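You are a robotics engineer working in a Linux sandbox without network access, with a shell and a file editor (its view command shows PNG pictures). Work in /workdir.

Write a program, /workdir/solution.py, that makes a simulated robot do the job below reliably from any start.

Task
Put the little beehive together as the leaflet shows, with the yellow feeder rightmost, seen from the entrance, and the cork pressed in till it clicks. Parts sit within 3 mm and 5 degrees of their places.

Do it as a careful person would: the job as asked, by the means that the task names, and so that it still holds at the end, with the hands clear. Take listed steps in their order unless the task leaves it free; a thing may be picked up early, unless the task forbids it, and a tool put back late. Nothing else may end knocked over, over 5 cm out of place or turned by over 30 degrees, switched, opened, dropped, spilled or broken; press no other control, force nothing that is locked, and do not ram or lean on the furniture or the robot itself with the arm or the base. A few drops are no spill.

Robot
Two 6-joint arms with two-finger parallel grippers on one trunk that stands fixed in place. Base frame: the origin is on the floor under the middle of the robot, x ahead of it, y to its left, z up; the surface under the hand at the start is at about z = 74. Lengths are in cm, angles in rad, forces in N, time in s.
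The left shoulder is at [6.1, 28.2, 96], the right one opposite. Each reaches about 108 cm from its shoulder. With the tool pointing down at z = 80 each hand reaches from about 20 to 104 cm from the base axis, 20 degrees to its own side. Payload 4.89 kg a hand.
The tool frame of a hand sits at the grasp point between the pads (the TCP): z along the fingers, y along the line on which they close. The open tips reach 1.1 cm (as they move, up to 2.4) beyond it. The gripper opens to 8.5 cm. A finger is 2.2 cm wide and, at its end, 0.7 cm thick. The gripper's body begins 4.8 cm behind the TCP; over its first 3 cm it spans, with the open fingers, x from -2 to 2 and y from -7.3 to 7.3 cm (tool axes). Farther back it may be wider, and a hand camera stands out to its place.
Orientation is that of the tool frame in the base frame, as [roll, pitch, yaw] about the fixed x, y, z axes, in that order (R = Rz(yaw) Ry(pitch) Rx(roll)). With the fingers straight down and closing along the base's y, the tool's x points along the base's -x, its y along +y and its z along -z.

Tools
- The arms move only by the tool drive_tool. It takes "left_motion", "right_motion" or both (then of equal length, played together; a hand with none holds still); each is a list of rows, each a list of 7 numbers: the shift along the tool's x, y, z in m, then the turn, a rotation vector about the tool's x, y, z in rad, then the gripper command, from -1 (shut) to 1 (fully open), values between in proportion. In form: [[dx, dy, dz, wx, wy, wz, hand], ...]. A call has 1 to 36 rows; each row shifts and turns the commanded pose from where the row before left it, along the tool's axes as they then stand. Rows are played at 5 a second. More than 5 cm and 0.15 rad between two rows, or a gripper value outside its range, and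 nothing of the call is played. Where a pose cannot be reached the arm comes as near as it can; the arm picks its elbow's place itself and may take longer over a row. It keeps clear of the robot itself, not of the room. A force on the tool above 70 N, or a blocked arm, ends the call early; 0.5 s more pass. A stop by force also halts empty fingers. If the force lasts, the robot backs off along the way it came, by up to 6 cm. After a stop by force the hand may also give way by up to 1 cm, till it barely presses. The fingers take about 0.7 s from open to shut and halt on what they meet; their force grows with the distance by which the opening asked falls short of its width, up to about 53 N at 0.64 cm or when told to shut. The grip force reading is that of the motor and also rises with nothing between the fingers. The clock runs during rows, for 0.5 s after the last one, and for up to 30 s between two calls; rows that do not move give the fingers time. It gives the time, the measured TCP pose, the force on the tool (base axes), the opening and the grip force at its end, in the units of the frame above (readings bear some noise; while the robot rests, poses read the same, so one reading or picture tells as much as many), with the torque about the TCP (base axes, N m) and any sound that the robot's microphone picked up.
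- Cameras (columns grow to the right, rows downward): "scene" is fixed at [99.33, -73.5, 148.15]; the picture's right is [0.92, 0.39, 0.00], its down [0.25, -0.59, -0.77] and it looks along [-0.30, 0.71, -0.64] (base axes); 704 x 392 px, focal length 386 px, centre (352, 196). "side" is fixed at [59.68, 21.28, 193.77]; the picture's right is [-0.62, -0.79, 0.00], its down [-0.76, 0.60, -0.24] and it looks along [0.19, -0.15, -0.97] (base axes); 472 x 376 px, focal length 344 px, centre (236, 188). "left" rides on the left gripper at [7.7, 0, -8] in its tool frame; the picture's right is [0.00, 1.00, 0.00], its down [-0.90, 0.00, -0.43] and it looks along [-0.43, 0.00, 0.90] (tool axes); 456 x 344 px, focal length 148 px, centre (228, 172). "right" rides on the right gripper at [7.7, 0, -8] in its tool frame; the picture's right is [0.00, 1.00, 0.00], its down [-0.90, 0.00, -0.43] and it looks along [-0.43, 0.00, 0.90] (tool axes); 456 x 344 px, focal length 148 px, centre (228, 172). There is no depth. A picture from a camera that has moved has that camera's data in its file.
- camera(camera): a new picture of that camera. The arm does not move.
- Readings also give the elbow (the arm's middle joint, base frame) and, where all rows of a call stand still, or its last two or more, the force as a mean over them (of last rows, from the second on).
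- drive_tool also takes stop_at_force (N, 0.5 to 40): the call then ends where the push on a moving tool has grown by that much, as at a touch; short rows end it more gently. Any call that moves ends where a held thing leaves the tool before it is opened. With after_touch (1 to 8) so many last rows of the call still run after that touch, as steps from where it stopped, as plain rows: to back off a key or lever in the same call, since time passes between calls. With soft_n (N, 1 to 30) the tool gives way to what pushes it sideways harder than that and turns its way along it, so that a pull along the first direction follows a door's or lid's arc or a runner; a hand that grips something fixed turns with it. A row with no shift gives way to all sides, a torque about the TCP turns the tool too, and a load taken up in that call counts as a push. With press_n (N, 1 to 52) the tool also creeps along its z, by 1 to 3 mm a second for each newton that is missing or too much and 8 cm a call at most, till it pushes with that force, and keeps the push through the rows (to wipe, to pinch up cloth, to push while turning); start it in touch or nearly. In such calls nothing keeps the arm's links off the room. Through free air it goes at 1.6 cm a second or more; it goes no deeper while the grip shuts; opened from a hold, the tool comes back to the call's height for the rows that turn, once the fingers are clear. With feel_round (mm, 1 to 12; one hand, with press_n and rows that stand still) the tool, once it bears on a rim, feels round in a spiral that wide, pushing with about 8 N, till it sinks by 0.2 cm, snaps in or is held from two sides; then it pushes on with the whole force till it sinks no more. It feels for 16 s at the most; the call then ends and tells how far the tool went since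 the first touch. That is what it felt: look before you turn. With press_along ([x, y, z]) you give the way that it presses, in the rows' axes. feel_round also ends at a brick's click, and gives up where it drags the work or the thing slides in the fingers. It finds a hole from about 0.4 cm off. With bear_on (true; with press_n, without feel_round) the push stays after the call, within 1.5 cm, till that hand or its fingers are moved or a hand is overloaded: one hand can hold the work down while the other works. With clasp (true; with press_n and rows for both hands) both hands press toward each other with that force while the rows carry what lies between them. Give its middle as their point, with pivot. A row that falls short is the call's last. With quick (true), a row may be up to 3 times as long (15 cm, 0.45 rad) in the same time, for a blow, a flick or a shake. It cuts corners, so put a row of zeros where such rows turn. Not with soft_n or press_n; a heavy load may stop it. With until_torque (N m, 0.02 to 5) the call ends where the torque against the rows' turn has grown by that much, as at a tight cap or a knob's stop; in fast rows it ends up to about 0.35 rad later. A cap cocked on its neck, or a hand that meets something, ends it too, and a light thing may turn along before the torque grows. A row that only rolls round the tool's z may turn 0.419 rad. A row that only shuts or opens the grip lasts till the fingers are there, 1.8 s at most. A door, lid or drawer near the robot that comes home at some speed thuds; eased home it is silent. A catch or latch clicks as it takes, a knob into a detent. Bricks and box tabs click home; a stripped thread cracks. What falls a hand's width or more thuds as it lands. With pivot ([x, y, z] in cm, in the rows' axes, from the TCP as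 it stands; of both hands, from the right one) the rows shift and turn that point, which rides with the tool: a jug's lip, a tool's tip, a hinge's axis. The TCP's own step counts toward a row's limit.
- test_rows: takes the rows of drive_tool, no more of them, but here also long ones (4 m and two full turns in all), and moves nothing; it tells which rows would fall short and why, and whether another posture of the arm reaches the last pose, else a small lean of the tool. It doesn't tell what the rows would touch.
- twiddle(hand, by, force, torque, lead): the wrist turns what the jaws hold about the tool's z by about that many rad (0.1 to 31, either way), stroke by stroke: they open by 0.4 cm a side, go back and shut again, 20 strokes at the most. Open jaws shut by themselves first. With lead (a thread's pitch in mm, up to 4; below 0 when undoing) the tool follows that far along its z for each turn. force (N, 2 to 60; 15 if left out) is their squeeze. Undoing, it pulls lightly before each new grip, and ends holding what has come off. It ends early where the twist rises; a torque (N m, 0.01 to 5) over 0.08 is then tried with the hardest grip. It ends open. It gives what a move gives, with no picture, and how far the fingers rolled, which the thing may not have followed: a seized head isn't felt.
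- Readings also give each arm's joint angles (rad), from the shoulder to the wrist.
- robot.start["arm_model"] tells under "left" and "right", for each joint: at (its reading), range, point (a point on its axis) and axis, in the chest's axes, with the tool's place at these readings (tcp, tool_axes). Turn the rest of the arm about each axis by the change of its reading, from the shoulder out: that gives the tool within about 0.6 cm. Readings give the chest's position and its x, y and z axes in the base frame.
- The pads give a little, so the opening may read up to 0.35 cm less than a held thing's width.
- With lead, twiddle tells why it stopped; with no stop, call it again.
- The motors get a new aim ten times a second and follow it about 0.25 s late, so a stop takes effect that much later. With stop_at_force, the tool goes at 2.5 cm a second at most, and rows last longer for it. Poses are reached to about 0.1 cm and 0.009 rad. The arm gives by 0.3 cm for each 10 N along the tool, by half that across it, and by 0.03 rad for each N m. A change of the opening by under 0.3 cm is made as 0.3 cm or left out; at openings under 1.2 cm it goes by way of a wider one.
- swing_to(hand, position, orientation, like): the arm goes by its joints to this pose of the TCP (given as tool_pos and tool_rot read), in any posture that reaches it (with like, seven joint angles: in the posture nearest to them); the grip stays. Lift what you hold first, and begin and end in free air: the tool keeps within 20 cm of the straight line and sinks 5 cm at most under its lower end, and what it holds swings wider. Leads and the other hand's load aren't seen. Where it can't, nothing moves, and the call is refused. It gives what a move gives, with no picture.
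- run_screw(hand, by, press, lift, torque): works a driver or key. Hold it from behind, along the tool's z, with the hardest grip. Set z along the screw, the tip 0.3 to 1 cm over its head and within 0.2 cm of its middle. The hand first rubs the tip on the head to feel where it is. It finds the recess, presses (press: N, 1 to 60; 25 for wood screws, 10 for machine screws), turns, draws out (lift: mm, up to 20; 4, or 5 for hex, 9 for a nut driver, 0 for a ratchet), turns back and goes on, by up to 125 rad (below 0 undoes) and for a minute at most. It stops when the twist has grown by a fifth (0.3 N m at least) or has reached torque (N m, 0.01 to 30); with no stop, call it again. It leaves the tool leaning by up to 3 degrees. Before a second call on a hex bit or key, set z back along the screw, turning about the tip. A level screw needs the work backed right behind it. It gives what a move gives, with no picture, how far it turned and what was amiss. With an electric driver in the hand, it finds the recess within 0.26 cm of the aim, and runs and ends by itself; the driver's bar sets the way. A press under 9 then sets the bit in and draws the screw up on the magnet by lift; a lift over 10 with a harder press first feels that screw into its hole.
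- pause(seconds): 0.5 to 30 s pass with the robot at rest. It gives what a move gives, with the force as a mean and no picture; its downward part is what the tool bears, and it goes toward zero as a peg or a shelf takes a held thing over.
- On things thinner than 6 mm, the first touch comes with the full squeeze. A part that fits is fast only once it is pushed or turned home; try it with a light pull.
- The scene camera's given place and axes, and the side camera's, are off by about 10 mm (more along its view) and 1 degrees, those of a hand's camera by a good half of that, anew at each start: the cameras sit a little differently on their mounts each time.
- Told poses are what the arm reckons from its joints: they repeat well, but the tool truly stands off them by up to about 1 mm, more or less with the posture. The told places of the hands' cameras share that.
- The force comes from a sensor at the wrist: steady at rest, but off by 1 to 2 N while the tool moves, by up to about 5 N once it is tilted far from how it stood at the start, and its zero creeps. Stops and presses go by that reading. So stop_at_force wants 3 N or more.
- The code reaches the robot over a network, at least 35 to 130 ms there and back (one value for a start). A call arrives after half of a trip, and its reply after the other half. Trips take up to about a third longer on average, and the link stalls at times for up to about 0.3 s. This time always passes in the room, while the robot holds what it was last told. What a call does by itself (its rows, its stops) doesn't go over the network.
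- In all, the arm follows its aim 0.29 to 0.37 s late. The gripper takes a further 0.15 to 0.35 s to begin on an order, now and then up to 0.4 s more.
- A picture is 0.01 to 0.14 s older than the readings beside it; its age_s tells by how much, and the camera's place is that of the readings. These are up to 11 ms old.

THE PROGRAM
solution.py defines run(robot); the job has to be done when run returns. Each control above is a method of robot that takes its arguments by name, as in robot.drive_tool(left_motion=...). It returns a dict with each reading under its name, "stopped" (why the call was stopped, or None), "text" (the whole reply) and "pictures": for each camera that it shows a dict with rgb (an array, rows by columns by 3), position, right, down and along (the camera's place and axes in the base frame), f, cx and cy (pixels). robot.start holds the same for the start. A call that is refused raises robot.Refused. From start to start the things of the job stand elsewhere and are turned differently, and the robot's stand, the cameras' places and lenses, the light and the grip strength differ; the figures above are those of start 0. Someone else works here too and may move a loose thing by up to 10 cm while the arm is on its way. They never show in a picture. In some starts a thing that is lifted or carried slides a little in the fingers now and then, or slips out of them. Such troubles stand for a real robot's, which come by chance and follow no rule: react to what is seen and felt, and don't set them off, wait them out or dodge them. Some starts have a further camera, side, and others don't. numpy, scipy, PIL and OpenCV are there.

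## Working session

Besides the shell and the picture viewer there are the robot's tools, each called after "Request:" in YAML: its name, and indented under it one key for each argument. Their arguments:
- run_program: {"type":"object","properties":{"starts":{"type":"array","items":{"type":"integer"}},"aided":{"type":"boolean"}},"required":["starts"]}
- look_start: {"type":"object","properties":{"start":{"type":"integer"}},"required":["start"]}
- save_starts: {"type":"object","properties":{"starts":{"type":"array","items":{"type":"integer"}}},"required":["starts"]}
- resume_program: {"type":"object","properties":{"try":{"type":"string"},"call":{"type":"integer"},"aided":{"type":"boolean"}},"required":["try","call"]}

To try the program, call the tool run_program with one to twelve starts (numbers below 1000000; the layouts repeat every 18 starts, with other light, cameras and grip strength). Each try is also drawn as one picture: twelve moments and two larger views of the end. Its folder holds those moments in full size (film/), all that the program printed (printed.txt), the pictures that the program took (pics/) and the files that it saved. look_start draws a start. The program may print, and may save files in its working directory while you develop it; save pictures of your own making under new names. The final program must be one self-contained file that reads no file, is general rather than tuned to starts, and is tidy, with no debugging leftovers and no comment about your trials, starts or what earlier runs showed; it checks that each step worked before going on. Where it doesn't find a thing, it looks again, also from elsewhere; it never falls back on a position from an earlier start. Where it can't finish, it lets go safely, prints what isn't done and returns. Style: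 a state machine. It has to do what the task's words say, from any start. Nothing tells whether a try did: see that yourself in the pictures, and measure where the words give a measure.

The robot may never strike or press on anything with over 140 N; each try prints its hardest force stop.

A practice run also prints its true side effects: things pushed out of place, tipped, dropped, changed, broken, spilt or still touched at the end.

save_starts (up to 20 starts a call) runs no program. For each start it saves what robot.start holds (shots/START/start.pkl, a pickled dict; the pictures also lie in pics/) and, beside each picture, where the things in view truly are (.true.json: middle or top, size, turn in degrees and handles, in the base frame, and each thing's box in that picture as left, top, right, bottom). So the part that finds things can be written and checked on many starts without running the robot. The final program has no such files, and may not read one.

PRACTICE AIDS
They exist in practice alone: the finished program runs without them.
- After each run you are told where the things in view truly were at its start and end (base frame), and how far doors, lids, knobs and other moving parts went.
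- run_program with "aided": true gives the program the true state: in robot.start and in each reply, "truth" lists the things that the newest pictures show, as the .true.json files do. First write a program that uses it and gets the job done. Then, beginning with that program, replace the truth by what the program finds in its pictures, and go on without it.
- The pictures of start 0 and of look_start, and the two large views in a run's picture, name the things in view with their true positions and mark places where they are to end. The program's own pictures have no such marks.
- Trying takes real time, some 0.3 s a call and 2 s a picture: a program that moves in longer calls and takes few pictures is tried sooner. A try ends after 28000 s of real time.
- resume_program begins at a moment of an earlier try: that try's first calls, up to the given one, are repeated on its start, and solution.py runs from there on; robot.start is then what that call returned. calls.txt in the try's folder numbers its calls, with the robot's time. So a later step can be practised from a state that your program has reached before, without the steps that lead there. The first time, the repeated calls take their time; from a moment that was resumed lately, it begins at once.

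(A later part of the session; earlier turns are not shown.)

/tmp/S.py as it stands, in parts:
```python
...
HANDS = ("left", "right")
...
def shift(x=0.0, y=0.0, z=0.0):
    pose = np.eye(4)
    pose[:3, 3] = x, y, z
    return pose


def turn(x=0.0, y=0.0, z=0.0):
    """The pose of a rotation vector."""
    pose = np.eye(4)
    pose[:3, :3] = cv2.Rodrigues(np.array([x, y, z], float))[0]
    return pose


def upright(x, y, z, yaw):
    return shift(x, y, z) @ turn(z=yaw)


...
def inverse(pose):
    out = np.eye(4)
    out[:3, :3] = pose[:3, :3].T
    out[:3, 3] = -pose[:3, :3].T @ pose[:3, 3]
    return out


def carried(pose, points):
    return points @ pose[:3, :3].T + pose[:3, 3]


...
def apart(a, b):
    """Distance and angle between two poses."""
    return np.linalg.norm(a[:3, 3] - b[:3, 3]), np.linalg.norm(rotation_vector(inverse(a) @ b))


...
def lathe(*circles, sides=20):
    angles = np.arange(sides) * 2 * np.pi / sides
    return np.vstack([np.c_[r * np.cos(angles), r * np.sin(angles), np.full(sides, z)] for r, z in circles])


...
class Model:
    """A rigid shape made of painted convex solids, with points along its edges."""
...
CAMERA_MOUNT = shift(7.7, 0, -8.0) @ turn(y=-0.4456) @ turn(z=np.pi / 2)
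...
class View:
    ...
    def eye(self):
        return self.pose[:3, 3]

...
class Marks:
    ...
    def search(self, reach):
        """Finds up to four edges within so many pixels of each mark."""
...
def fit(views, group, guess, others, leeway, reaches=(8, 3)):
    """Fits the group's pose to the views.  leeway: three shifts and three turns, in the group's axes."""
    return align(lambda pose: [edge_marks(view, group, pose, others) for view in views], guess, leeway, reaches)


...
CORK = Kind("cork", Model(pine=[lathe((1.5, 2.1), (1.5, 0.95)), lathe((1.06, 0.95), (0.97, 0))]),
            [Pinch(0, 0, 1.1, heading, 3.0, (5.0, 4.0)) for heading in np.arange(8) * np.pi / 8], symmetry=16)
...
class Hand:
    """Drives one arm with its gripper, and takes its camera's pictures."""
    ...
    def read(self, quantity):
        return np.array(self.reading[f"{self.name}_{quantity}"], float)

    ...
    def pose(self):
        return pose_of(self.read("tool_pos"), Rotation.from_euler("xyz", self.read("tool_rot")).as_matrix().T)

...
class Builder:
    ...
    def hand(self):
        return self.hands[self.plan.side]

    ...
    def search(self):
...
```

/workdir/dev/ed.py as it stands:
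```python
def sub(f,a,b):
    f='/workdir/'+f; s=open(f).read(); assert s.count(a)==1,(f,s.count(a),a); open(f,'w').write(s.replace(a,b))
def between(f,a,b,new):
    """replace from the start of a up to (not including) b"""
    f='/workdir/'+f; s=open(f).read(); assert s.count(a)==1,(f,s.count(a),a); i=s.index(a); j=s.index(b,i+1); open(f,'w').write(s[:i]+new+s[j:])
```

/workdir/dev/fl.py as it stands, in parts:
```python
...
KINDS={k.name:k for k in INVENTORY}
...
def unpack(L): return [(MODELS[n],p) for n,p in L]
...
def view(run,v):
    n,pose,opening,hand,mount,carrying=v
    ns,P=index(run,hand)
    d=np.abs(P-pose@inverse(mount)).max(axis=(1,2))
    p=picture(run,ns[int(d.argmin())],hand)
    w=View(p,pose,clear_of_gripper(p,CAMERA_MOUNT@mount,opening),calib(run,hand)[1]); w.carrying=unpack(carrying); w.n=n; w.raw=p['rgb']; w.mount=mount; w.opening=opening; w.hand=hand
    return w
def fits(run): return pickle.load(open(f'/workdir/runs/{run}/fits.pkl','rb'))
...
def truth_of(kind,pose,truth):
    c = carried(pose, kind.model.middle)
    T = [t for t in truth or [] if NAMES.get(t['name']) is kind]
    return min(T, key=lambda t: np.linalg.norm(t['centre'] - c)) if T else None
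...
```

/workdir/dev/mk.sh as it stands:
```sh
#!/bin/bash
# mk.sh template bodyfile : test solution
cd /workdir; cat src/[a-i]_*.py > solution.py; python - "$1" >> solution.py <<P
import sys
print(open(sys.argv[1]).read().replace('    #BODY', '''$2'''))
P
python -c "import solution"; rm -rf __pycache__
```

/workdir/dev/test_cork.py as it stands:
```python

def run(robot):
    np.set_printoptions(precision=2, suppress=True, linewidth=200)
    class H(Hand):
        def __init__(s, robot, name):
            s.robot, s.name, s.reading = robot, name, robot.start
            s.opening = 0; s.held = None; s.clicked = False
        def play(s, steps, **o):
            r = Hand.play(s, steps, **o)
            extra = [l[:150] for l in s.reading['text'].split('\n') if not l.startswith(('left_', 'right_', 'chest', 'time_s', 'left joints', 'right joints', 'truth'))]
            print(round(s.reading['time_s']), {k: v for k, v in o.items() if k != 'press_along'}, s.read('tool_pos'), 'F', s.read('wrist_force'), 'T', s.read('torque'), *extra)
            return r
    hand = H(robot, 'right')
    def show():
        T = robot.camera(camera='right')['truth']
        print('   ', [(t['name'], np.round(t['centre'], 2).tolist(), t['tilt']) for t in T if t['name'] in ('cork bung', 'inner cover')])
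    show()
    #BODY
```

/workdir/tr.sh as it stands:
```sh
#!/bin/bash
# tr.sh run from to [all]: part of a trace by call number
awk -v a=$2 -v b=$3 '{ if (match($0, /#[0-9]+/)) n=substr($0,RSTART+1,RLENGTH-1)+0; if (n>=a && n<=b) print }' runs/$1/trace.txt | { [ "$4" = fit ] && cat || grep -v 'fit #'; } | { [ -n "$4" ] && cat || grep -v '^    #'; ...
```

View /tmp/a.png

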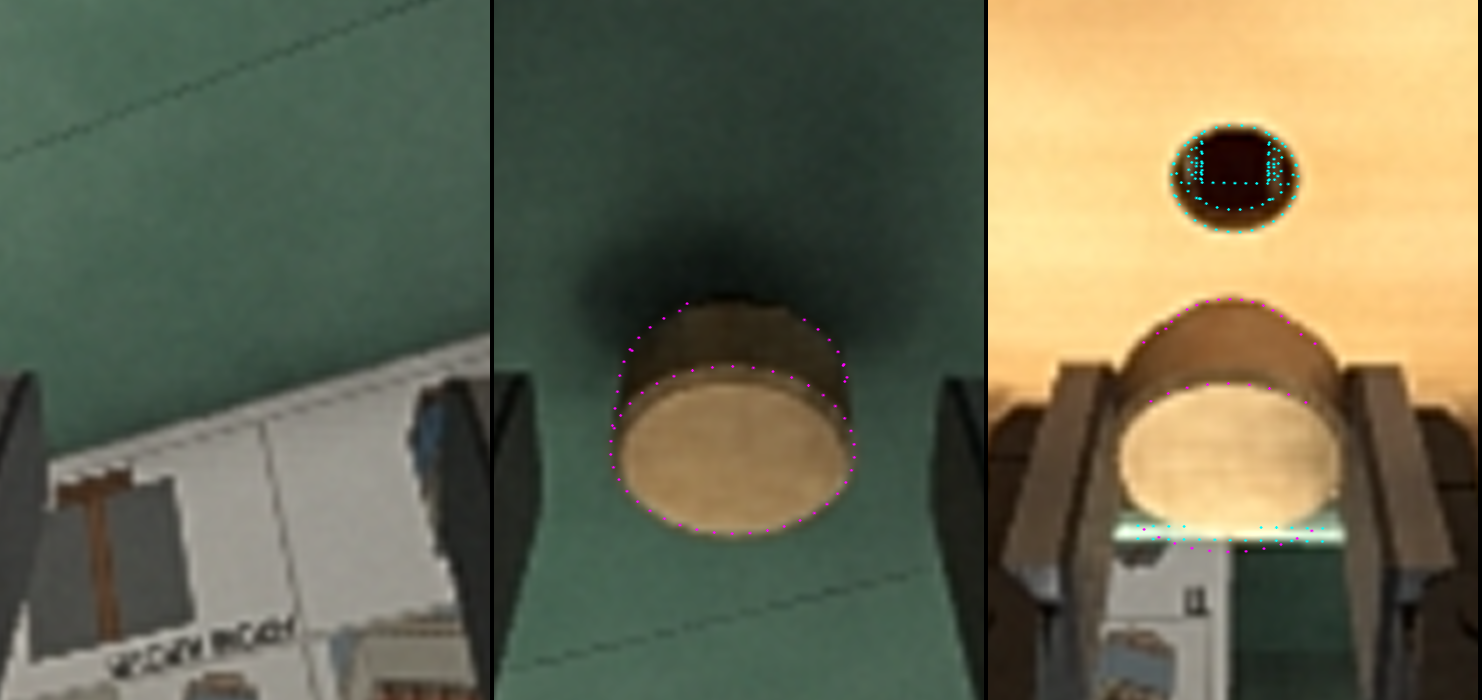

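```bash
cd /workdir/dev && export OMP_NUM_THREADS=1 OPENBLAS_NUM_THREADS=1 && cat > t40.py <<'E'
from fl import *
runs=[os.path.basename(r) for r in sorted(glob.glob('/workdir/runs/01[23]*'))]
data=[]
for run in runs:
    seen=set(); seq=[]
    for f in fits(run):
        if f['group'][0][0]=='cork' and f['n'] not in seen and len(f['views'])==1 and f['match']>0.5:
            seen.add(f['n']); t=truth_of(CORK,f['pose'],f['truth'])
            if t is None: continue
            v=view(run,f['views'][0]); seq.append((v,f,t))
    data.append((run,seq))
def models():
    yield 'old',Model(pine=[lathe((1.5, 2.1), (1.5, 0.95)), lathe((1.06, 0.95), (0.97, 0))])
    for r,h,top in ((1.38,0.12,2.1),(1.4,0.25,2.1),(1.35,0.3,2.1),(1.4,0.5,2.1),(1.36,0.5,2.1),(1.38,0.3,2.15),(1.38,0.3,2.05)):
        yield (r,h,top),Model(pine=[lathe((r,top),(1.5, top-h), (1.5, 0.95)), lathe((1.06, 0.95), (0.97, 0))])
for name,M in models():
    E={0:[],1:[],2:[]}; D=[]
    for run,seq in data:
        es={}
        for v,f,t in seq:
            T=upright(*t['centre'],0)@shift(0,0,-1.05)
            d=np.linalg.norm(v.eye-T[:3,3]); on=T[2,3]<74.3
            if on: T[2,3]=74.0
            k=2 if not on else 0 if v.opening>3.5 and (inverse(v.pose@inverse(CAMERA_MOUNT))@T)[2,3]>5 else 1
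            if k==2: continue
            r=fit([v],[(M,np.eye(4))],T,unpack(f['others']),(0.3,0.3,0.08,.005,.005,.04),(3,2))
            a=np.arctan2(v.pose[1,0],v.pose[0,0])+np.pi/2
            e=turn(z=-a)[:3,:3]@(r.pose-T)[:3,3]; E[k].append(np.r_[e,r.match]); es[k]=e
        if 0 in es and 1 in es: D.append(es[1]-es[0])
    print(name,*[f'{k}: n{len(E[k])} {np.mean(E[k],0)} sd {np.std(E[k],0)[:3]} max {np.abs(E[k]).max(0)[0]:.2f}' for k in (0,1)],'diff',np.mean(D,0),np.std(D,0))
E
python t40.py
```

```text
old 0: n36 [ 0.04 -0.   -0.04  0.86] sd [0.06 0.05 0.03] max 0.14 1: n29 [ 0.01  0.   -0.05  0.75] sd [0.11 0.06 0.04] max 0.34 diff [-0.01  0.   -0.02] [0.13 0.03 0.04]
(1.38, 0.12, 2.1) 0: n36 [-0.    0.    0.01  0.86] sd [0.05 0.06 0.03] max 0.11 1: n29 [0.01 0.01 0.03 0.75] sd [0.08 0.06 0.05] max 0.24 diff [0.01 0.   0.02] [0.09 0.03 0.04]
(1.4, 0.25, 2.1) 0: n36 [-0.03 -0.    0.01  0.81] sd [0.06 0.06 0.03] max 0.16 1: n29 [-0.07  0.01 -0.01  0.72] sd [0.09 0.06 0.05] max 0.28 diff [-0.05  0.   -0.03] [0.07 0.03 0.04]
(1.35, 0.3, 2.1) 0: n36 [-0.05  0.    0.04  0.78] sd [0.06 0.05 0.03] max 0.19 1: n29 [-0.04  0.01  0.05  0.7 ] sd [0.08 0.06 0.05] max 0.22 diff [0.01 0.   0.02] [0.06 0.03 0.05]
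(1.4, 0.5, 2.1) 0: n36 [-0.01 -0.    0.02  0.78] sd [0.07 0.06 0.03] max 0.19 1: n29 [-0.06  0.   -0.    0.71] sd [0.1  0.06 0.04] max 0.27 diff [-0.04  0.   -0.02] [0.08 0.02 0.04]
(1.36, 0.5, 2.1) 0: n36 [-0.02  0.    0.04  0.73] sd [0.07 0.06 0.03] max 0.15 1: n29 [-0.01  0.01  0.05  0.69] sd [0.09 0.06 0.05] max 0.22 diff [0.03 0.   0.02] [0.09 0.02 0.05]
(1.38, 0.3, 2.15) 0: n36 [-0.02 -0.    0.01  0.79] sd [0.06 0.06 0.03] max 0.17 1: n29 [-0.04  0.   -0.02  0.72] sd [0.09 0.06 0.04] max 0.33 diff [-0.02 -0.   -0.03] [0.07 0.03 0.03]
(1.38, 0.3, 2.05) 0: n36 [-0.05 -0.    0.04  0.77] sd [0.06 0.06 0.03] max 0.15 1: n29 [-0.07  0.    0.04  0.69] sd [0.08 0.06 0.05] max 0.18 diff [-0.01  0.    0.01] [0.07 0.03 0.05]
```

```bash
cd /workdir/dev && export OMP_NUM_THREADS=1 OPENBLAS_NUM_THREADS=1 && cat > t41.py <<'E'
exec(open('t40.py').read().split('def models')[0])
M=Model(pine=[lathe((1.38,2.1),(1.5, 1.98), (1.5, 0.95)), lathe((1.06, 0.95), (0.97, 0))])
R=[]
for run,seq in data:
    prev=None; row=None
    for v,f,t in seq:
        T=upright(*t['centre'],0)@shift(0,0,-1.05); on=T[2,3]<74.3
        if on: T[2,3]=74.0
        tool=v.pose@inverse(v.mount)@inverse(CAMERA_MOUNT)
        k=2 if not on else 0 if (inverse(tool)@T)[2,3]>5 else 1
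        a=np.arctan2(v.pose[1,0],v.pose[0,0])+np.pi/2
        def err(vs,lee=(0.3,0.3,0.08,.005,.005,.04),g=T):
            r=fit(vs,[(M,np.eye(4))],g,unpack(f['others']),lee,(3,2)); return turn(z=-a)[:3,:3]@(r.pose-T)[:3,3]
        if k==0: prev=v
        if k==1 and prev is not None:
            if row: print(row)
            row=f"{run[-2:]} app {err([prev])[0]:5.2f} betw {err([v])[0]:5.2f} joint {err([prev,v])[0]:5.2f} z-tight {err([prev,v],(0.3,0.3,0.02,.005,.005,.04))[0]:5.2f} held"
        if k==2 and row and v.opening<3.2: row+=f" {err([v],(0.3,0.3,0.03,.005,.005,.04))[0]:5.2f}"
    if row: print(row)
E
python t41.py
```

```text
36 app -0.05 betw  0.03 joint -0.03 z-tight -0.03 held  0.01 -0.12 -0.15
37 app  0.02 betw -0.01 joint  0.01 z-tight -0.04 held -0.12
38 app -0.09 betw -0.00 joint -0.01 z-tight -0.03 held  0.01  0.01 -0.00
40 app -0.03 betw  0.00 joint  0.01 z-tight -0.06 held -0.04 -0.08
40 app -0.04 betw -0.04 joint -0.02 z-tight -0.08 held -0.08 -0.05 -0.16
41 app  0.10 betw  0.15 joint  0.13 z-tight  0.11 held  0.18  0.14
41 app  0.05 betw  0.07 joint  0.06 z-tight  0.04 held  0.03  0.05  0.04
42 app -0.05 betw -0.07 joint -0.04 z-tight -0.16 held -0.16 -0.24 -0.21
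43 app -0.04 betw -0.03 joint  0.00 z-tight -0.07 held  0.00 -0.00  0.04
44 app  0.00 betw  0.00 joint  0.04 z-tight -0.01 held  0.04  0.01  0.01
46 app  0.06 betw -0.24 joint  0.02 z-tight -0.18 held -0.28 -0.41 -0.33 -0.09
48 app  0.01 betw  0.02 joint  0.02 z-tight -0.00 held -0.00 -0.20
48 app -0.08 betw -0.06 joint -0.07 z-tight -0.06 held -0.08 -0.09 -0.04
49 app -0.03 betw -0.11 joint -0.02 z-tight -0.05 held -0.11 -0.08
50 app -0.05 betw -0.01 joint -0.03 z-tight -0.04 held  0.00 -0.03
50 app -0.04 betw  0.05 joint  0.02 z-tight  0.05 held  0.03  0.10  0.12
51 app  0.01 betw  0.04 joint  0.02 z-tight  0.03 held  0.08 -0.04  0.03
52 app -0.04 betw  0.03 joint -0.01 z-tight -0.00 held  0.01 -0.00 -0.05
53 app -0.01 betw  0.03 joint  0.03 z-tight -0.03 held  0.05 -0.08
53 app  0.04 betw  0.06 joint  0.07 z-tight  0.00 held -0.01 -0.01 -0.02
55 app -0.06 betw -0.04 joint -0.05 z-tight -0.06 held  0.01 -0.03 -0.09
56 app -0.09 betw -0.06 joint -0.07 z-tight -0.06 held -0.13 -0.15
57 app  0.03 betw  0.15 joint  0.10 z-tight  0.11 held  0.11  0.07  0.00
58 app  0.05 betw  0.05 joint  0.06 z-tight  0.05 held -0.07 -0.13
58 app -0.01 betw -0.01 joint  0.03 z-tight -0.01 held
58 app  0.01 betw -0.00 joint  0.01 z-tight  0.02 held
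58 app  0.05 betw -0.05 joint  0.01 z-tight -0.00 held -0.17  0.06 -0.03
59 app  0.06 betw  0.10 joint  0.08 z-tight  0.07 held  0.10  0.18
59 app  0.08 betw  0.13 joint  0.09 z-tight  0.10 held  0.11  0.06  0.12
```

```bash
cd /workdir && python - <<'E'
import sys; sys.path.insert(0,'dev')
from ed import *
sub('src/e_parts.py','lathe((1.5, 2.1), (1.5, 0.95))','lathe((1.38, 2.1), (1.5, 1.98), (1.5, 0.95))')
E
cd dev && export OMP_NUM_THREADS=1 OPENBLAS_NUM_THREADS=1 && cat > t42.py <<'E'
from fl import *
import re
R={}
for run in [os.path.basename(r) for r in sorted(glob.glob('/workdir/runs/013*'))]:
    F=fits(run); by={}
    for f in F: by.setdefault(f['n'],[]).append(f)
    n=0; st=None; app=None
    for l in open(f'/workdir/runs/{run}/trace.txt'):
        m=re.search(r'#(\d+)',l)
        if m: n=int(m[1])
        if l[0].isupper(): st=l.split()[0]
        m=re.match(r'      locate (.*) True',l)
        if m and st=='APPROACH': app=n
        if m and st=='GRASP' and app:
            kind=KINDS[m[1]]; fa,fb=by[app][0],by[n][0]; va,vb=view(run,fa['views'][0]),view(run,fb['views'][0]); app=None
            grp=unpack(fb['group']); oth=unpack(fb['others'])
            own=[f for f in by[n] if f['group'][0][0]==kind.name][0]
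            pl=min([p for nm,p in fb['group'] if nm==kind.name],key=lambda p:apart(fb['pose']@p,own['pose'])[0])
            t=truth_of(kind,own['pose'],fb['truth'])
            if t is None or t['tilt']>2: continue
            a=np.arctan2(vb.pose[1,0],vb.pose[0,0])+np.pi/2
            row=[]
            for vs in ([va],[vb],[va,vb]):
                r=fit(vs,grp,fb['guess'],oth,fb['leeway'],(3,2)); row+=list(turn(z=-a)[:3,:3]@(carried(r.pose@pl,kind.model.middle)-t['centre']))
            R.setdefault(kind.name+('R' if len(grp)>1 else ''),[]).append(row)
for k,r in R.items():
    r=np.array(r); print(f'{k:15}',len(r),'rms',np.sqrt((r**2).mean(0)),'max',np.abs(r).max(0)[[0,3,6]])
E
python t42.py
```

```text
entrance block  15 rms [0.83 2.3  0.04 0.82 2.33 0.05 0.83 2.3  0.05] max [3.21 3.17 3.21]
cork            16 rms [0.05 0.06 0.05 0.07 0.07 0.06 0.06 0.06 0.06] max [0.09 0.15 0.1 ]
deep box        12 rms [0.11 0.04 0.07 0.11 0.05 0.08 0.11 0.05 0.08] max [0.27 0.27 0.27]
deep frameR     36 rms [0.06 0.06 0.08 0.06 0.06 0.07 0.06 0.06 0.07] max [0.14 0.12 0.13]
feederR         13 rms [0.07 0.06 0.07 0.07 0.06 0.06 0.07 0.06 0.07] max [0.16 0.18 0.17]
queen excluder  12 rms [0.08 0.06 0.05 0.08 0.06 0.07 0.07 0.06 0.05] max [0.18 0.18 0.17]
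shallow box     12 rms [0.06 0.08 0.06 0.06 0.08 0.06 0.06 0.08 0.06] max [0.11 0.09 0.1 ]
shallow frame   24 rms [0.07 0.06 0.06 0.11 0.06 0.09 0.08 0.06 0.09] max [0.15 0.32 0.18]
shallow frameR  24 rms [0.07 0.07 0.06 0.07 0.07 0.06 0.07 0.07 0.05] max [0.19 0.2  0.19]
inner cover     14 rms [0.07 0.05 0.06 0.1  0.05 0.05 0.07 0.05 0.05] max [0.14 0.27 0.13]
roof            11 rms [0.06 0.08 0.06 0.05 0.09 0.06 0.05 0.08 0.06] max [0.11 0.09 0.09]
floor           9 rms [0.07 0.05 0.08 0.08 0.04 0.08 0.08 0.04 0.08] max [0.15 0.15 0.15]
```

```bash
cd /workdir && for s in 48 51 52 53 56 59; do grep -A14 "^PRESS" runs/013_start$s/trace.txt | grep -E "TOUCH|as much|press_n" | sed -e "s/'press_along': \[[^]]*\]//" -e 's/  */ /g' | cut -c1-140; echo; done
```

```text
 #414 t637 l rows 9 {'stop_at_force': 5.0} [84.6, 10.39, 103.04] w 3.0 F [-0.6, -0.3, 0.2] T [0.06, -0.03, 0.02] stopped in row 4 (left hand
 #415 t641 l rows 15 {'press_n': 52.0, } [84.6, 10.41, 102.46] w 3.0 F [-2.9, 0.3, 51.3] T [-0.12, 0.01, 0.02] heard: snap
 #416 t643 l rows 10 {'press_n': 6.0, } [84.62, 10.38, 102.49] w 3.0 F [2.3, -0.5, 4.6] T [0.04, -0.21, -0.01]

 #411 t672 r rows 9 {'stop_at_force': 5.0} [80.07, 0.08, 103.15] w 3.0 F [0.3, -0.6, 1.4] T [0.03, 0.12, 0.01] stopped in row 4 (right hand)
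 #412 t675 r rows 15 {'press_n': 52.0, } [79.99, -0.04, 102.47] w 3.0 F [-6.7, -8.2, 53.1] T [0.29, 0.16, 0.04] heard: snap
 #413 t678 r rows 10 {'press_n': 6.0, } [80.06, 0.02, 102.49] w 3.0 F [-2.0, -3.6, 7.4] T [0.08, -0.03, 0.01]

 #413 t682 r rows 9 {'stop_at_force': 5.0} [82.34, -4.27, 102.91] w 3.0 F [-3.2, -0.1, 0.9] T [-0.05, 0.08, 0.01] stopped in row 4 (right ha
 #414 t686 r rows 15 {'press_n': 52.0, } [82.29, -4.26, 102.28] w 3.0 F [-7.4, -2.0, 52.6] T [0.11, -0.04, -0.02] heard: snap
 #415 t689 r rows 10 {'press_n': 6.0, } [82.34, -4.22, 102.31] w 3.0 F [-3.1, 0.0, 5.6] T [-0.11, -0.24, 0.01]

 #410 t670 l rows 9 {'stop_at_force': 5.0} [74.29, -0.0, 103.0] w 2.95 F [-0.1, 0.6, 0.7] T [-0.1, -0.01, -0.01] stopped in row 4 (left hand
 #411 t674 l rows 15 {'press_n': 52.0, } [74.29, -0.04, 101.97] w 2.95 F [-3.5, 0.9, 52.0] T [-0.09, 0.34, -0.07] heard: snap
 #412 t676 l rows 10 {'press_n': 6.0, } [74.29, -0.04, 101.99] w 2.95 F [1.8, 0.3, 5.4] T [-0.19, -0.14, -0.06]

 #415 t659 l rows 9 {'stop_at_force': 5.0} [79.46, 6.34, 103.13] w 2.96 F [-0.4, -0.7, 1.5] T [0.08, -0.1, 0.08] stopped in row 5 (left hand
 #416 t662 l rows 15 {'press_n': 52.0, } [79.45, 6.36, 102.53] w 2.96 F [-3.2, 0.9, 52.3] T [-0.09, 0.22, 0.1] heard: snap
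 #417 t665 l rows 10 {'press_n': 6.0, } [79.46, 6.34, 102.56] w 2.96 F [1.3, -1.4, 6.8] T [-0.07, -0.21, 0.09]

 #400 t679 r rows 9 {'stop_at_force': 5.0} [73.56, -10.04, 102.98] w 3.0 F [-0.2, 0.0, 0.2] T [0.04, -0.07, 0.0] stopped in row 4 (right han
 #401 t683 r rows 15 {'press_n': 52.0, } [73.56, -10.0, 101.91] w 3.0 F [-3.2, -0.5, 52.2] T [-0.08, 0.39, 0.14] heard: snap
 #402 t686 r rows 10 {'press_n': 6.0, } [73.58, -10.0, 101.93] w 3.0 F [-0.9, -0.7, 5.9] T [0.09, -0.14, 0.11]
```

```bash
cd /workdir && ./tr.sh 013_start54 322 340 all | cut -c1-220 | head -40; ./tr.sh 013_start55 325 350 | cut -c1-200; grep -A12 "^== inner" runs/013_start52/trace.txt | head -0; ./tr.sh 013_start52 350 385 | cut -c1-200
```

```text
 #322 t552 r rows 2 [82.65, 4.44, 103.83] w 2.16 F [0.5, 0.4, 0.3] T [-0.05, 0.08, -0.01]
 #323 t553 r rows 3 [87.86, 1.46, 104.95] w 2.16 F [-0.1, 0.7, 0.9] T [-0.08, 0.05, -0.03]
 hive [ 83.43 9.76 73.97 0.18 0.05 -83.99] err [ 0.01 -0.09 0.02] yaw 0.0 tilt 0.2/0
 misfit aside 0.02 proud -0.03
 CHECKED shallow frame m 0.53 0.58 aside 0.02 proud -0.03 OK err [ 0.06 -0.01 0.01] yaw 0.0 tilt 0.2/0
CHOOSE #324 real 584
== inner cover at [ 93.32 28.5 74.01 0.39 -0.25 177.9 ] left lean 0 cant 0 x=0, y=-6.4, bottom=1.3 h1.57 open 3.0/3.0 cost 0.2 -> hive [ 83.4 9.7 98.57 0.18 0.05 -83.99] 
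APPROACH #324 real 584
 #325 t558 r rows 18 [56.02, -46.23, 108.12] w 2.16 F [0.0, -0.1, 0.5] T [0.03, 0.02, 0.0]
 #326 t562 l rows 15 [93.55, 34.88, 81.45] w 2.16 F [-0.8, 1.1, 1.1] T [-0.15, -0.14, 0.02]
 #327 t564 l rows 2 [93.53, 34.89, 81.46] w 2.97 F [-0.7, 1.2, 1.1] T [-0.18, -0.11, 0.03]
 locate inner cover True err [0.09 0.03 0.04] yaw -0.0 tilt 0.1/0
GRASP #328 real 590
 #329 t565 l rows 2 [93.62, 34.9, 81.46] w 2.97 F [-0.8, 0.5, 1.1] T [-0.06, -0.11, 0.01]
 #330 t568 l rows 10 sf4 [93.63, 34.78, 77.87] w 2.97 F [0.1, 0.7, 1.3] T [-0.09, 0.02, 0.03]
 locate inner cover True err [0.09 0.02 0.06] yaw -0.1 tilt 0.2/0
 #332 t570 l rows 2 [93.63, 34.78, 77.87] w 1.21 F [-0.5, 0.3, 0.5] T [-0.05, -0.16, 0.06]
 #333 t578 l rows 35 sf14 [93.59, 34.69, 93.2] w 1.21 F [-1.2, 0.8, -0.4] T [-0.02, -0.17, 0.01]
 #334 t582 l rows 27 sf14 [93.47, 34.83, 100.46] w 1.21 F [-0.6, 0.7, -0.4] T [-0.01, -0.09, 0.02] left hand out of reach, approached as far as the arm can: row 18 (row 1
 TROUBLE Trouble('the left arm fell short of its pose')
RECOVER #334 real 608
CARRY #334 real 617
 TROUBLE Trouble('there is no way for the left arm')
RECOVER #334 real 617
CARRY #334 real 627
 TROUBLE Trouble('there is no way for the left arm')
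RECOVER #334 real 627
CARRY #334 real 636
 TROUBLE Trouble('there is no way for the left arm')
RECOVER #334 real 636
CARRY #334 real 646
 TROUBLE Trouble('there is no way for the left arm')
RECOVER #334 real 646
CARRY #334 real 654
 TROUBLE Trouble('there is no way for the left arm')
RECOVER #334 real 654
CARRY #334 real 664
 TROUBLE Trouble('there is no way for the left arm')
RECOVER #334 real 664
CARRY #334 real 672
 hive [ 76.08 -0. 74.08 0.22 0. 105.11] err [ 0.04 -0.04 0.13] yaw 0.1 tilt 0.2/0
 misfit aside 0.09 proud 0.01
 CHECKED shallow frame m 0.73 0.74 aside 0.09 proud 0.01 OK err [ 0.18 -0.06 0.13] yaw 0.1 tilt 0.2/0
CHOOSE #328 real 677
== shallow frame at [101.42 -9.8 74.18 -2.07 0.67 168.01] right lean 20 cant 22 Pinch(x=0, y=0, bottom=5.6, heading=0, width=1.8, openings=(3.4, 2.8, 2.2), drawback=0.5) 
APPROACH #328 real 678
 locate shallow frame True err [ 0.07 0.03 -0.01] yaw -0.1 tilt 0.3/0
GRASP #331 real 681
 locate shallow frame True err [ 0.08 0.11 -0.04] yaw 0.2 tilt 0.5/0
 TROUBLE Trouble("the shallow frame isn't seen in the fingers")
RECOVER #337 real 687
CARRY #337 real 689
SET_DOWN #338 real 692
 hold [ 0.06 -0. 0.4 -0. -0.09 -0. ] err [ 0.34 0.03 -0.12] yaw -1.0 tilt 0.4/5
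 lower -0.5 -> -0.02
 misfit aside 0.04 proud -0.01
 locate shallow frame True err [0.08 0.05 0.04] yaw 0.1 tilt 0.0/0
CHOOSE #345 real 699
== shallow frame at [ 93.58 -45.95 74.04 0. 0.07 151.08] right lean 10 cant 0 Pinch(x=0, y=1.8, bottom=5.6, heading=0, width=1.8, openings=(3.4, 2.8, 2.2), drawback=0.859
APPROACH #345 real 699
 locate shallow frame True err [0.1 0.11 0.04] yaw 0.1 tilt 0.0/0
GRASP #347 real 700
 locate shallow frame True err [0.13 0.12 0.05] yaw 0.2 tilt 0.2/0
 locate inner cover True err [0.13 0.05 0.06] yaw -0.2 tilt 0.1/0
GRASP #351 real 692
 locate inner cover True err [0.12 0.02 0.06] yaw -0.2 tilt 0.1/0
 hold [-0.01 0. 0.08 0. 0.37 0. ] err [0.11 0.05 0.08] yaw -0.2 tilt 0.1/0
CARRY #357 real 698
 hold [-0.01 0. 0.08 0. 0.37 0. ] err [-0. 0.22 0.09] yaw -0.3 tilt 0.2/0
 hive [82.51 -3.97 74.06 0.03 -0.01 89.83] err [0.11 0.12 0.11] yaw -0.2 tilt 0.0/0
SEAT #360 real 706
 hold [-0.01 0. 0.08 0. 0.37 0. ] err [0.03 0.19 0.08] yaw -0.3 tilt 0.2/0
 hive [82.51 -3.97 74.06 0.03 -0.01 89.83] err [0.11 0.12 0.11] yaw -0.2 tilt 0.0/0
 lower -0.5 [0. 0.] -> 0.01
 hold [-0.01 0. 0.08 0. 0.37 0. ] err [0.02 0.16 0.08] yaw 0.1 tilt 0.1/0
 hive [82.51 -3.97 74.06 0.03 -0.01 89.83] err [0.11 0.12 0.11] yaw -0.2 tilt 0.0/0
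CHECK #367 real 717
 hive [82.46 -3.43 74.06 0. -0. 89.83] err [0.06 0.67 0.11] yaw -0.2 tilt 0.0/0
 misfit aside 0.57 proud 0.04
 CHECKED inner cover m 0.39 0.64 aside 0.57 proud 0.04 BAD err [0.1 0.12 0.09] yaw 0.1 tilt 0.1/0
CHOOSE #371 real 720
== inner cover at [82.6 -3.98 98.69 -0.07 0.04 90.14] right lean 0 cant 0 x=0, y=6.4, bottom=1.3 h1.57 open 3.0/3.0 cost 0.0 -> hive [82.46 -3.43 98.66 0. -0. 89.83] atte
APPROACH #371 real 720
 locate inner cover True err [ 0.08 0.02 -0.1 ] yaw 0.1 tilt 0.0/0
GRASP #375 real 725
 locate inner cover True err [ 0.07 -0. -0.06] yaw 0.1 tilt 0.0/0
 hold [-0.06 0. 0. 0. -0.43 0. ] err [ 0.04 0.07 -0.04] yaw 0.2 tilt 0.4/0
CARRY #381 real 734
 hold [-0.06 0. 0. 0. -0.43 0. ] err [-0.04 0.06 -0.01] yaw -0.3 tilt 0.3/0
 hive [82.51 -4. 73.93 0.01 -0.01 89.75] err [ 0.11 0.1 -0.02] yaw -0.2 tilt 0.0/0
SEAT #384 real 738
 hold [-0.06 0. 0. 0. -0.43 0. ] err [0. 0.09 0. ] yaw -0.3 tilt 0.4/1
 hive [82.51 -4. 73.93 0.01 -0.01 89.75] err [ 0.11 0.1 -0.02] yaw -0.2 tilt 0.0/0
```

```bash
cd /workdir
python - <<'E'
import sys; sys.path.insert(0,'/workdir/dev')
from ed import *
sub('dev/test_cork.py',"            r = Hand.play(s, steps, **o)\n","            try: r = Hand.play(s, steps, **o)\n            except Trouble as e: r = True; print('T', e)\n")
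sub('dev/test_cork.py',"hand = H(robot, 'right')","hand = H(robot, min(HANDS, key=lambda h: robot.start[h + '_width'] if robot.start[h + '_tool_pos'][0] > 60 else 99))")
sub('dev/test_cork.py',"camera='right'","camera=hand.name")
sub('dev/test_cork.py',"l[:150]","l[:350]")
E
grep -c "CHECKED deep frame" runs/013_start55/trace.txt; grep "CHECKED deep frame" runs/013_start55/trace.txt
dev/mk.sh dev/test_cork.py "    hand.push_down(52.0, feel_round=4); show()"
```

```text
3
  CHECKED deep frame m 0.62 0.66 aside 0.05 proud -0.01 OK err [0.06 0.04 0.09] yaw 0.0 tilt 0.0/0
  CHECKED deep frame m 0.69 0.70 aside 0.06 proud -0.01 OK err [0.06 0.01 0.1 ] yaw 0.0 tilt 0.0/0
  CHECKED deep frame m 0.65 0.69 aside 0.06 proud -0.00 OK err [ 0.05 -0.    0.13] yaw -0.0 tilt 0.0/0
```

Request:
resume_program:
  try: "013_start56"
  call: 415
  aided: true

```text
start 56: the program ran to its end; ended at 675 s after 4 calls; force stops 0; side effects: bh cork is still touched; picture: runs/016_start56/film.png
truly, at the start (base frame, cm): hive floor middle [80.5, 5.4, 75.9], turned 84.0 degrees; entrance block middle [63.2, -0.9, 75.0], turned -89.0 degrees; deep hive box middle [101.1, 49.0, 79.8], turned 103.0 degrees; deep frame middle [70.6, 43.7, 80.5], turned -20.0 degrees; deep frame middle [78.7, 40.8, 80.5], turned -20.0 degrees; deep frame middle [82.7, 39.3, 80.5], turned -20.0 degrees; frame feeder middle [74.6, 42.2, 80.5], turned -20.0 degrees; queen excluder middle [73.3, 24.0, 75.5], turned 0.0 degrees; shallow hive box middle [97.1, -35.0, 78.2], turned -151.0 degrees; shallow frame middle [68.1, -31.9, 78.9], turned -10.0 degrees; shallow frame middle [72.4, -32.6, 78.9], turned -10.0 degrees; shallow frame middle [76.6, -33.4, 78.9], turned -10.0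 degrees; shallow frame middle [93.2, -16.9, 77.3], turned 144.0 degrees; inner cover middle [105.0, 18.4, 75.5], turned 2.0 degrees; hive roof middle [72.7, -14.8, 76.7], turned 3.0 degrees; cork bung middle [65.0, 12.0, 75.1], turned 175.0 degrees
truly, at the end (base frame, cm): hive floor middle [80.5, 5.5, 75.9], turned 84.0 degrees; entrance block middle [85.5, 4.9, 76.2], turned -96.0 degrees; deep hive box middle [79.1, 5.7, 83.0], turned 84.0 degrees; deep frame middle [79.3, 7.4, 83.1], turned -96.0 degrees; deep frame middle [78.5, 0.6, 83.1], turned -96.0 degrees; deep frame middle [78.9, 3.9, 83.1], turned -96.0 degrees; frame feeder middle [79.7, 11.0, 83.1], turned -96.0 degrees; queen excluder middle [79.2, 5.8, 89.8], turned -96.0 degrees; shallow hive box middle [79.4, 5.9, 94.9], turned -96.0 degrees; shallow frame middle [79.9, 11.2, 95.0], turned -96.0 degrees; shallow frame middle [79.5, 7.7, 95.0], turned -96.0 degrees; shallow frame middle [79.2, 4.2, 95.0], turned -96.0 degrees; shallow frame middle [78.7, 0.8, 95.0], turned 84.0 degrees; inner cover middle [79.4, 6.0, 100.1], turned 84.0 degrees; hive roof middle [72.7, -14.8, 76.7], turned 3.0 degrees; cork bung middle [79.4, 6.0, 99.9], turned 167.0 degrees
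    [('inner cover', [79.4, 5.8, 100.1], 0), ('cork bung', [79.4, 5.8, 100.5], 0)]
T stopped in row 15 (left hand): it sank and bears again, or is held from two sides; the commanded pose is now the measured one
672 {'press_n': 52.0, 'feel_round': 4} [ 79.48   6.52 102.54] F [-1.4  0.4  4.3] T [0.07 0.03 0.02] the left tool went since the first touch: [0.03, 0.18, -0.58] heard: snap stopped in row 15 (left hand): it sank and bears again, or is held from two sides; the commanded pose is now the measured one
675 {'press_n': 6.0} [ 79.5    6.52 102.54] F [-0.4 -2.2  6.7] T [0.09 0.06 0.05]
    [('inner cover', [79.4, 6.0, 100.1], 0), ('cork bung', [79.4, 6.0, 99.9], 0)]
```

Request:
resume_program:
  try: "013_start48"
  call: 414
  aided: true

```text
start 48: the program ran to its end; ended at 658 s after 4 calls; force stops 0; side effects: bh cork is still touched; picture: runs/017_start48/film.png
truly, at the start (base frame, cm): hive floor middle [83.5, 10.0, 75.9], turned -90.0 degrees; entrance block middle [66.6, 3.0, 75.0], turned -8.0 degrees; deep hive box middle [100.3, 56.1, 79.8], turned -31.0 degrees; deep frame middle [66.8, 48.6, 80.5], turned 19.0 degrees; deep frame middle [74.9, 51.4, 80.5], turned 19.0 degrees; deep frame middle [79.0, 52.7, 80.5], turned 19.0 degrees; frame feeder middle [70.8, 50.0, 80.5], turned 19.0 degrees; queen excluder middle [73.3, 29.4, 75.5], turned -1.0 degrees; shallow hive box middle [98.5, -33.8, 78.2], turned -177.0 degrees; shallow frame middle [91.0, -10.8, 77.3], turned -92.0 degrees; shallow frame middle [75.5, -31.4, 78.9], turned 16.0 degrees; shallow frame middle [61.8, -25.1, 77.3], turned 177.0 degrees; shallow frame middle [83.7, -29.0, 78.9], turned 16.0 degrees; inner cover middle [93.6, 31.4, 75.5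], turned 85.0 degrees; hive roof middle [73.3, -9.3, 76.7], turned 0.0 degrees; cork bung middle [96.3, 8.0, 75.1], turned -69.0 degrees
truly, at the end (base frame, cm): hive floor middle [83.5, 10.0, 75.9], turned -90.0 degrees; entrance block middle [78.6, 10.0, 76.2], turned -90.0 degrees; deep hive box middle [85.1, 10.1, 83.0], turned -90.0 degrees; deep frame middle [85.1, 15.5, 83.1], turned -90.0 degrees; deep frame middle [85.0, 8.4, 83.1], turned 90.0 degrees; deep frame middle [85.1, 11.9, 83.1], turned 90.0 degrees; frame feeder middle [85.1, 5.0, 83.1], turned 90.0 degrees; queen excluder middle [85.2, 10.2, 89.8], turned -90.0 degrees; shallow hive box middle [85.3, 10.3, 94.9], turned -90.0 degrees; shallow frame middle [85.2, 8.6, 95.0], turned -90.0 degrees; shallow frame middle [85.3, 12.1, 95.0], turned 89.0 degrees; shallow frame middle [85.2, 15.5, 95.0], turned -90.0 degrees; shallow frame middle [85.2, 5.1, 95.0], turned 90.0 degrees; inner cover middle [85.4, 10.4, 100.1], turned 90.0 degrees; hive roof middle [73.3, -9.3, 76.7], turned 0.0 degrees; cork bung middle [85.4, 10.4, 99.9], turned -69.0 degrees
    [('inner cover', [84.9, 10.1, 100.1], 0), ('cork bung', [84.9, 10.1, 100.5], 0)]
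T stopped in row 15 (left hand): it sank and bears again, or is held from two sides; the commanded pose is now the measured one
656 {'press_n': 52.0, 'feel_round': 4} [ 85.    10.72 102.5 ] F [-2.3 -0.4  2.5] T [ 0.06 -0.14  0.03] the left tool went since the first touch: [0.4, 0.33, -0.55] heard: snap stopped in row 15 (left hand): it sank and bears again, or is held from two sides; the commanded pose is now the measured one
658 {'press_n': 6.0} [ 85.03  10.71 102.5 ] F [-3.7 -0.2  6.3] T [0.09 0.03 0.02]
    [('inner cover', [85.4, 10.4, 100.1], 0), ('cork bung', [85.4, 10.4, 99.9], 0)]
```

```bash
cd /workdir && dev/mk.sh dev/test_cork.py "    hand.feel(raised(hand.pose,-1.5),5,0.2); show()
    along = [*map(float, -UP @ hand.pose[:3, :3])]
    for f in (10, 20, 52, 6):
        hand.play([np.eye(4)] * 15, press_n=f, press_along=along, soft_n=2); print(hand.read('tool_rot')); show()"
```

```text
(no output)
```

Request:
resume_program:
  try: "013_start57"
  call: 409
  aided: true

```text
start 57: the program ran to its end; ended at 711 s after 11 calls; force stops 0; side effects: bh cork is still touched; picture: runs/018_start57/film.png
truly, at the start (base frame, cm): hive floor middle [83.5, 0.0, 75.9], turned -90.0 degrees; entrance block middle [66.0, 7.7, 75.0], turned -170.0 degrees; deep hive box middle [99.3, 41.3, 79.8], turned 26.0 degrees; deep frame middle [70.3, 38.5, 80.5], turned -9.0 degrees; deep frame middle [78.8, 37.1, 80.5], turned -9.0 degrees; deep frame middle [83.0, 36.4, 80.5], turned -9.0 degrees; frame feeder middle [74.5, 37.8, 80.5], turned -9.0 degrees; queen excluder middle [74.9, 19.6, 75.5], turned 7.0 degrees; shallow hive box middle [94.9, -39.8, 78.2], turned 117.0 degrees; shallow frame middle [69.3, -45.7, 77.3],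 turned -101.0 degrees; shallow frame middle [62.4, -26.7, 77.3], turned 177.0 degrees; shallow frame middle [98.1, -15.9, 77.3], turned -157.0 degrees; shallow frame middle [79.7, -36.5, 78.9], turned 0.0 degrees; inner cover middle [105.5, 11.6, 75.5], turned -162.0 degrees; hive roof middle [74.5, -19.5, 76.7], turned 0.0 degrees; cork bung middle [90.7, -16.2, 75.1], turned 48.0 degrees
truly, at the end (base frame, cm): hive floor middle [76.6, 0.1, 75.9], turned -90.0 degrees; entrance block middle [71.8, 0.1, 76.2], turned -90.0 degrees; deep hive box middle [78.1, 0.2, 83.0], turned -90.0 degrees; queen excluder middle [78.0, 0.3, 89.8], turned 90.0 degrees; shallow hive box middle [78.0, 0.3, 94.9], turned -89.0 degrees; inner cover middle [78.1, 0.4, 100.1], turned -89.0 degrees; hive roof middle [74.5, -19.5, 76.7], turned 0.0 degrees; cork bung middle [78.1, 0.4, 99.9], turned 76.0 degrees; tall frame holder middle [76.6, 37.5, 79.6], turned -9.0 degrees
    [('inner cover', [78.1, 0.4, 100.1], 0), ('cork bung', [78.3, 0.4, 100.8], 1)]
696 {'stop_at_force': 5} [ 77.8    0.47 103.27] F [-0.4 -0.3  1.7] T [ 0.05 -0.01  0.  ] stopped in row 4 (right hand): the force on the tool changed by as much as was asked; the commanded pose now lies on the row's line, as far along as the tool got
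    [('inner cover', [78.1, 0.4, 100.1], 0), ('cork bung', [78.3, 0.5, 100.6], 1)]
700 {'press_n': 10, 'soft_n': 2} [ 77.81   0.47 103.25] F [-0.4 -0.5  9.3] T [ 0.04 -0.11  0.  ]
[3.14 0.19 3.14]
    [('inner cover', [78.1, 0.4, 100.1], 0), ('cork bung', [78.3, 0.5, 100.6], 1)]
704 {'press_n': 20, 'soft_n': 2} [ 77.67   0.45 103.13] F [-2.5 -1.  19.8] T [-0.06 -0.18 -0.03]
[ 3.14  0.2  -3.14]
    [('inner cover', [78.1, 0.4, 100.1], 0), ('cork bung', [78.2, 0.4, 100.5], 8)]
707 {'press_n': 52, 'soft_n': 2} [ 77.58   0.41 102.13] F [ 0.  -0.1 50.5] T [-0.1  -0.25 -0.14] heard: snap
[3.13 0.21 3.13]
    [('inner cover', [78.1, 0.4, 100.1], 0), ('cork bung', [78.1, 0.4, 99.9], 0)]
711 {'press_n': 6, 'soft_n': 2} [ 77.61   0.4  102.16] F [-0.7  0.   6.1] T [-0.15 -0.15 -0.22]
[3.13 0.18 3.14]
    [('inner cover', [78.1, 0.4, 100.1], 0), ('cork bung', [78.1, 0.4, 99.9], 0)]
```

Request:
resume_program:
  try: "013_start58"
  call: 431
  aided: true

```text
start 58: the program ran to its end; ended at 735 s after 11 calls; force stops 0; side effects: bh cork is still touched; picture: runs/019_start58/film.png
truly, at the start (base frame, cm): hive floor middle [97.9, -2.5, 75.9], turned -24.0 degrees; entrance block middle [72.2, 6.9, 75.0], turned -155.0 degrees; deep hive box middle [102.8, 42.7, 79.8], turned 118.0 degrees; deep frame middle [65.8, 37.5, 80.5], turned 7.0 degrees; deep frame middle [74.3, 38.5, 80.5], turned 7.0 degrees; deep frame middle [78.6, 39.0, 80.5], turned 7.0 degrees; frame feeder middle [70.1, 38.0, 80.5], turned 7.0 degrees; queen excluder middle [71.0, 18.5, 75.5], turned 0.0 degrees; shallow hive box middle [98.1, -40.2, 78.2], turned 151.0 degrees; shallow frame middle [66.5, -36.3, 78.9], turned -3.0 degrees; shallow frame middle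 [70.8, -36.6, 78.9], turned -3.0 degrees; shallow frame middle [93.0, -20.7, 77.3], turned -32.0 degrees; shallow frame middle [79.4, -37.1, 78.9], turned -3.0 degrees; inner cover middle [93.8, 20.4, 75.5], turned 1.0 degrees; hive roof middle [72.6, -18.6, 76.7], turned -1.0 degrees; cork bung middle [79.2, -4.9, 75.1], turned 135.0 degrees
truly, at the end (base frame, cm): hive floor middle [71.9, -0.5, 75.9], turned 180.0 degrees; entrance block middle [72.0, 4.5, 76.2], turned -180.0 degrees; deep hive box middle [71.8, -1.9, 83.0], turned 0.0 degrees; queen excluder middle [71.8, -1.9, 89.8], turned 0.0 degrees; shallow hive box middle [71.9, -1.9, 94.9], turned -180.0 degrees; inner cover middle [71.9, -2.0, 100.1], turned 0.0 degrees; hive roof middle [72.6, -18.6, 76.7], turned -1.0 degrees; cork bung middle [72.1, -2.0, 100.4], turned 154.0 degrees; tall frame holder middle [72.2, 38.3, 79.6], turned 7.0 degrees; low frame holder middle [72.9, -36.7, 78.0], turned -3.0 degrees
    [('inner cover', [71.8, -2.0, 100.1], 0), ('cork bung', [72.1, -1.9, 100.6], 0)]
720 {'stop_at_force': 5} [ 70.65  -1.92 103.33] F [ 0.5 -1.5 -0.7] T [ 0.16 -0.04  0.09] stopped in row 3 (right hand): the force on the tool changed by as much as was asked; the commanded pose now lies on the row's line, as far along as the tool got
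    [('inner cover', [71.8, -2.0, 100.1], 0), ('cork bung', [72.1, -1.9, 100.6], 0)]
724 {'press_n': 10, 'soft_n': 2} [ 70.59  -1.87 103.21] F [-0.7 -1.2  9.5] T [ 0.23 -0.37  0.11]
[-3.13  0.59 -3.13]
    [('inner cover', [71.9, -2.0, 100.1], 0), ('cork bung', [72.2, -1.9, 100.6], 4)]
728 {'press_n': 20, 'soft_n': 2} [ 70.19  -1.9  102.82] F [-4.3 -2.2 19.3] T [ 0.21 -0.4   0.11]
[-3.13  0.6  -3.14]
    [('inner cover', [71.9, -2.0, 100.1], 0), ('cork bung', [72.1, -1.9, 100.3], 24)]
732 {'press_n': 52, 'soft_n': 2} [ 70.1   -1.95 102.1 ] F [-3.5 -2.  51.1] T [ 0.27 -0.51  0.2 ]
[-3.14  0.69  3.14]
    [('inner cover', [71.9, -2.0, 100.1], 0), ('cork bung', [72.1, -2.0, 100.3], 26)]
735 {'press_n': 6, 'soft_n': 2} [ 70.21  -1.93 102.27] F [ 0.6 -2.1  7.6] T [ 0.28 -0.35  0.17]
[-3.12  0.63 -3.13]
    [('inner cover', [71.9, -2.0, 100.1], 0), ('cork bung', [72.1, -2.0, 100.4], 23)]
```

```bash
cd /workdir && dev/mk.sh dev/test_cork.py "    hand.feel(raised(hand.pose,-1.5),5,0.2); show()
    along = [*map(float, -UP @ hand.pose[:3, :3])]
    for f in (52, 6):
        hand.play([np.eye(4)] * 15, press_n=f, press_along=along, soft_n=2); print(hand.read('tool_rot')); show()
    if not hand.clicked:
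        hand.feel(raised(hand.pose,1.5),14,0.3); show()
        hand.feel(raised(hand.pose,2),14,0.3); show()"
```

```text
(no output)
```

Request:
resume_program:
  try: "013_start57"
  call: 409
  aided: true

```text
start 57: the program ran to its end; ended at 704 s after 7 calls; force stops 0; side effects: bh cork is still touched; picture: runs/020_start57/film.png
truly, at the start (base frame, cm): hive floor middle [83.5, 0.0, 75.9], turned -90.0 degrees; entrance block middle [66.0, 7.7, 75.0], turned -170.0 degrees; deep hive box middle [99.3, 41.3, 79.8], turned 26.0 degrees; deep frame middle [70.3, 38.5, 80.5], turned -9.0 degrees; deep frame middle [78.8, 37.1, 80.5], turned -9.0 degrees; deep frame middle [83.0, 36.4, 80.5], turned -9.0 degrees; frame feeder middle [74.5, 37.8, 80.5], turned -9.0 degrees; queen excluder middle [74.9, 19.6, 75.5], turned 7.0 degrees; shallow hive box middle [94.9, -39.8, 78.2], turned 117.0 degrees; shallow frame middle [69.3, -45.7, 77.3], turned -101.0 degrees; shallow frame middle [62.4, -26.7, 77.3], turned 177.0 degrees; shallow frame middle [98.1, -15.9, 77.3], turned -157.0 degrees; shallow frame middle [79.7, -36.5, 78.9], turned 0.0 degrees; inner cover middle [105.5, 11.6, 75.5], turned -162.0 degrees; hive roof middle [74.5, -19.5, 76.7], turned 0.0 degrees; cork bung middle [90.7, -16.2, 75.1], turned 48.0 degrees
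truly, at the end (base frame, cm): hive floor middle [76.6, 0.1, 75.9], turned -90.0 degrees; entrance block middle [71.7, 0.1, 76.2], turned -90.0 degrees; deep hive box middle [78.0, 0.2, 83.0], turned -90.0 degrees; queen excluder middle [77.9, 0.3, 89.8], turned 90.0 degrees; shallow hive box middle [78.0, 0.3, 94.9], turned -89.0 degrees; inner cover middle [78.0, 0.4, 100.1], turned -89.0 degrees; hive roof middle [74.5, -19.5, 76.7], turned 0.0 degrees; cork bung middle [78.0, 0.4, 99.9], turned 75.0 degrees; tall frame holder middle [76.6, 37.5, 79.6], turned -9.0 degrees
    [('inner cover', [78.1, 0.4, 100.1], 0), ('cork bung', [78.3, 0.4, 100.8], 1)]
696 {'stop_at_force': 5} [ 77.8    0.47 103.27] F [-0.4 -0.3  1.7] T [ 0.05 -0.01  0.  ] stopped in row 4 (right hand): the force on the tool changed by as much as was asked; the commanded pose now lies on the row's line, as far along as the tool got
    [('inner cover', [78.1, 0.4, 100.1], 0), ('cork bung', [78.3, 0.5, 100.6], 1)]
700 {'press_n': 52, 'soft_n': 2} [ 77.54   0.4  102.2 ] F [ 4.3  0.6 45.8] T [-0.01 -0.18 -0.16] heard: snap
[3.13 0.21 3.13]
    [('inner cover', [78.1, 0.4, 100.1], 0), ('cork bung', [78.1, 0.4, 99.9], 0)]
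704 {'press_n': 6, 'soft_n': 2} [ 77.51   0.39 102.22] F [ 1.1 -0.1  6.2] T [-0.17 -0.14 -0.21]
[3.13 0.19 3.14]
    [('inner cover', [78.0, 0.4, 100.1], 0), ('cork bung', [78.0, 0.4, 99.9], 0)]
```

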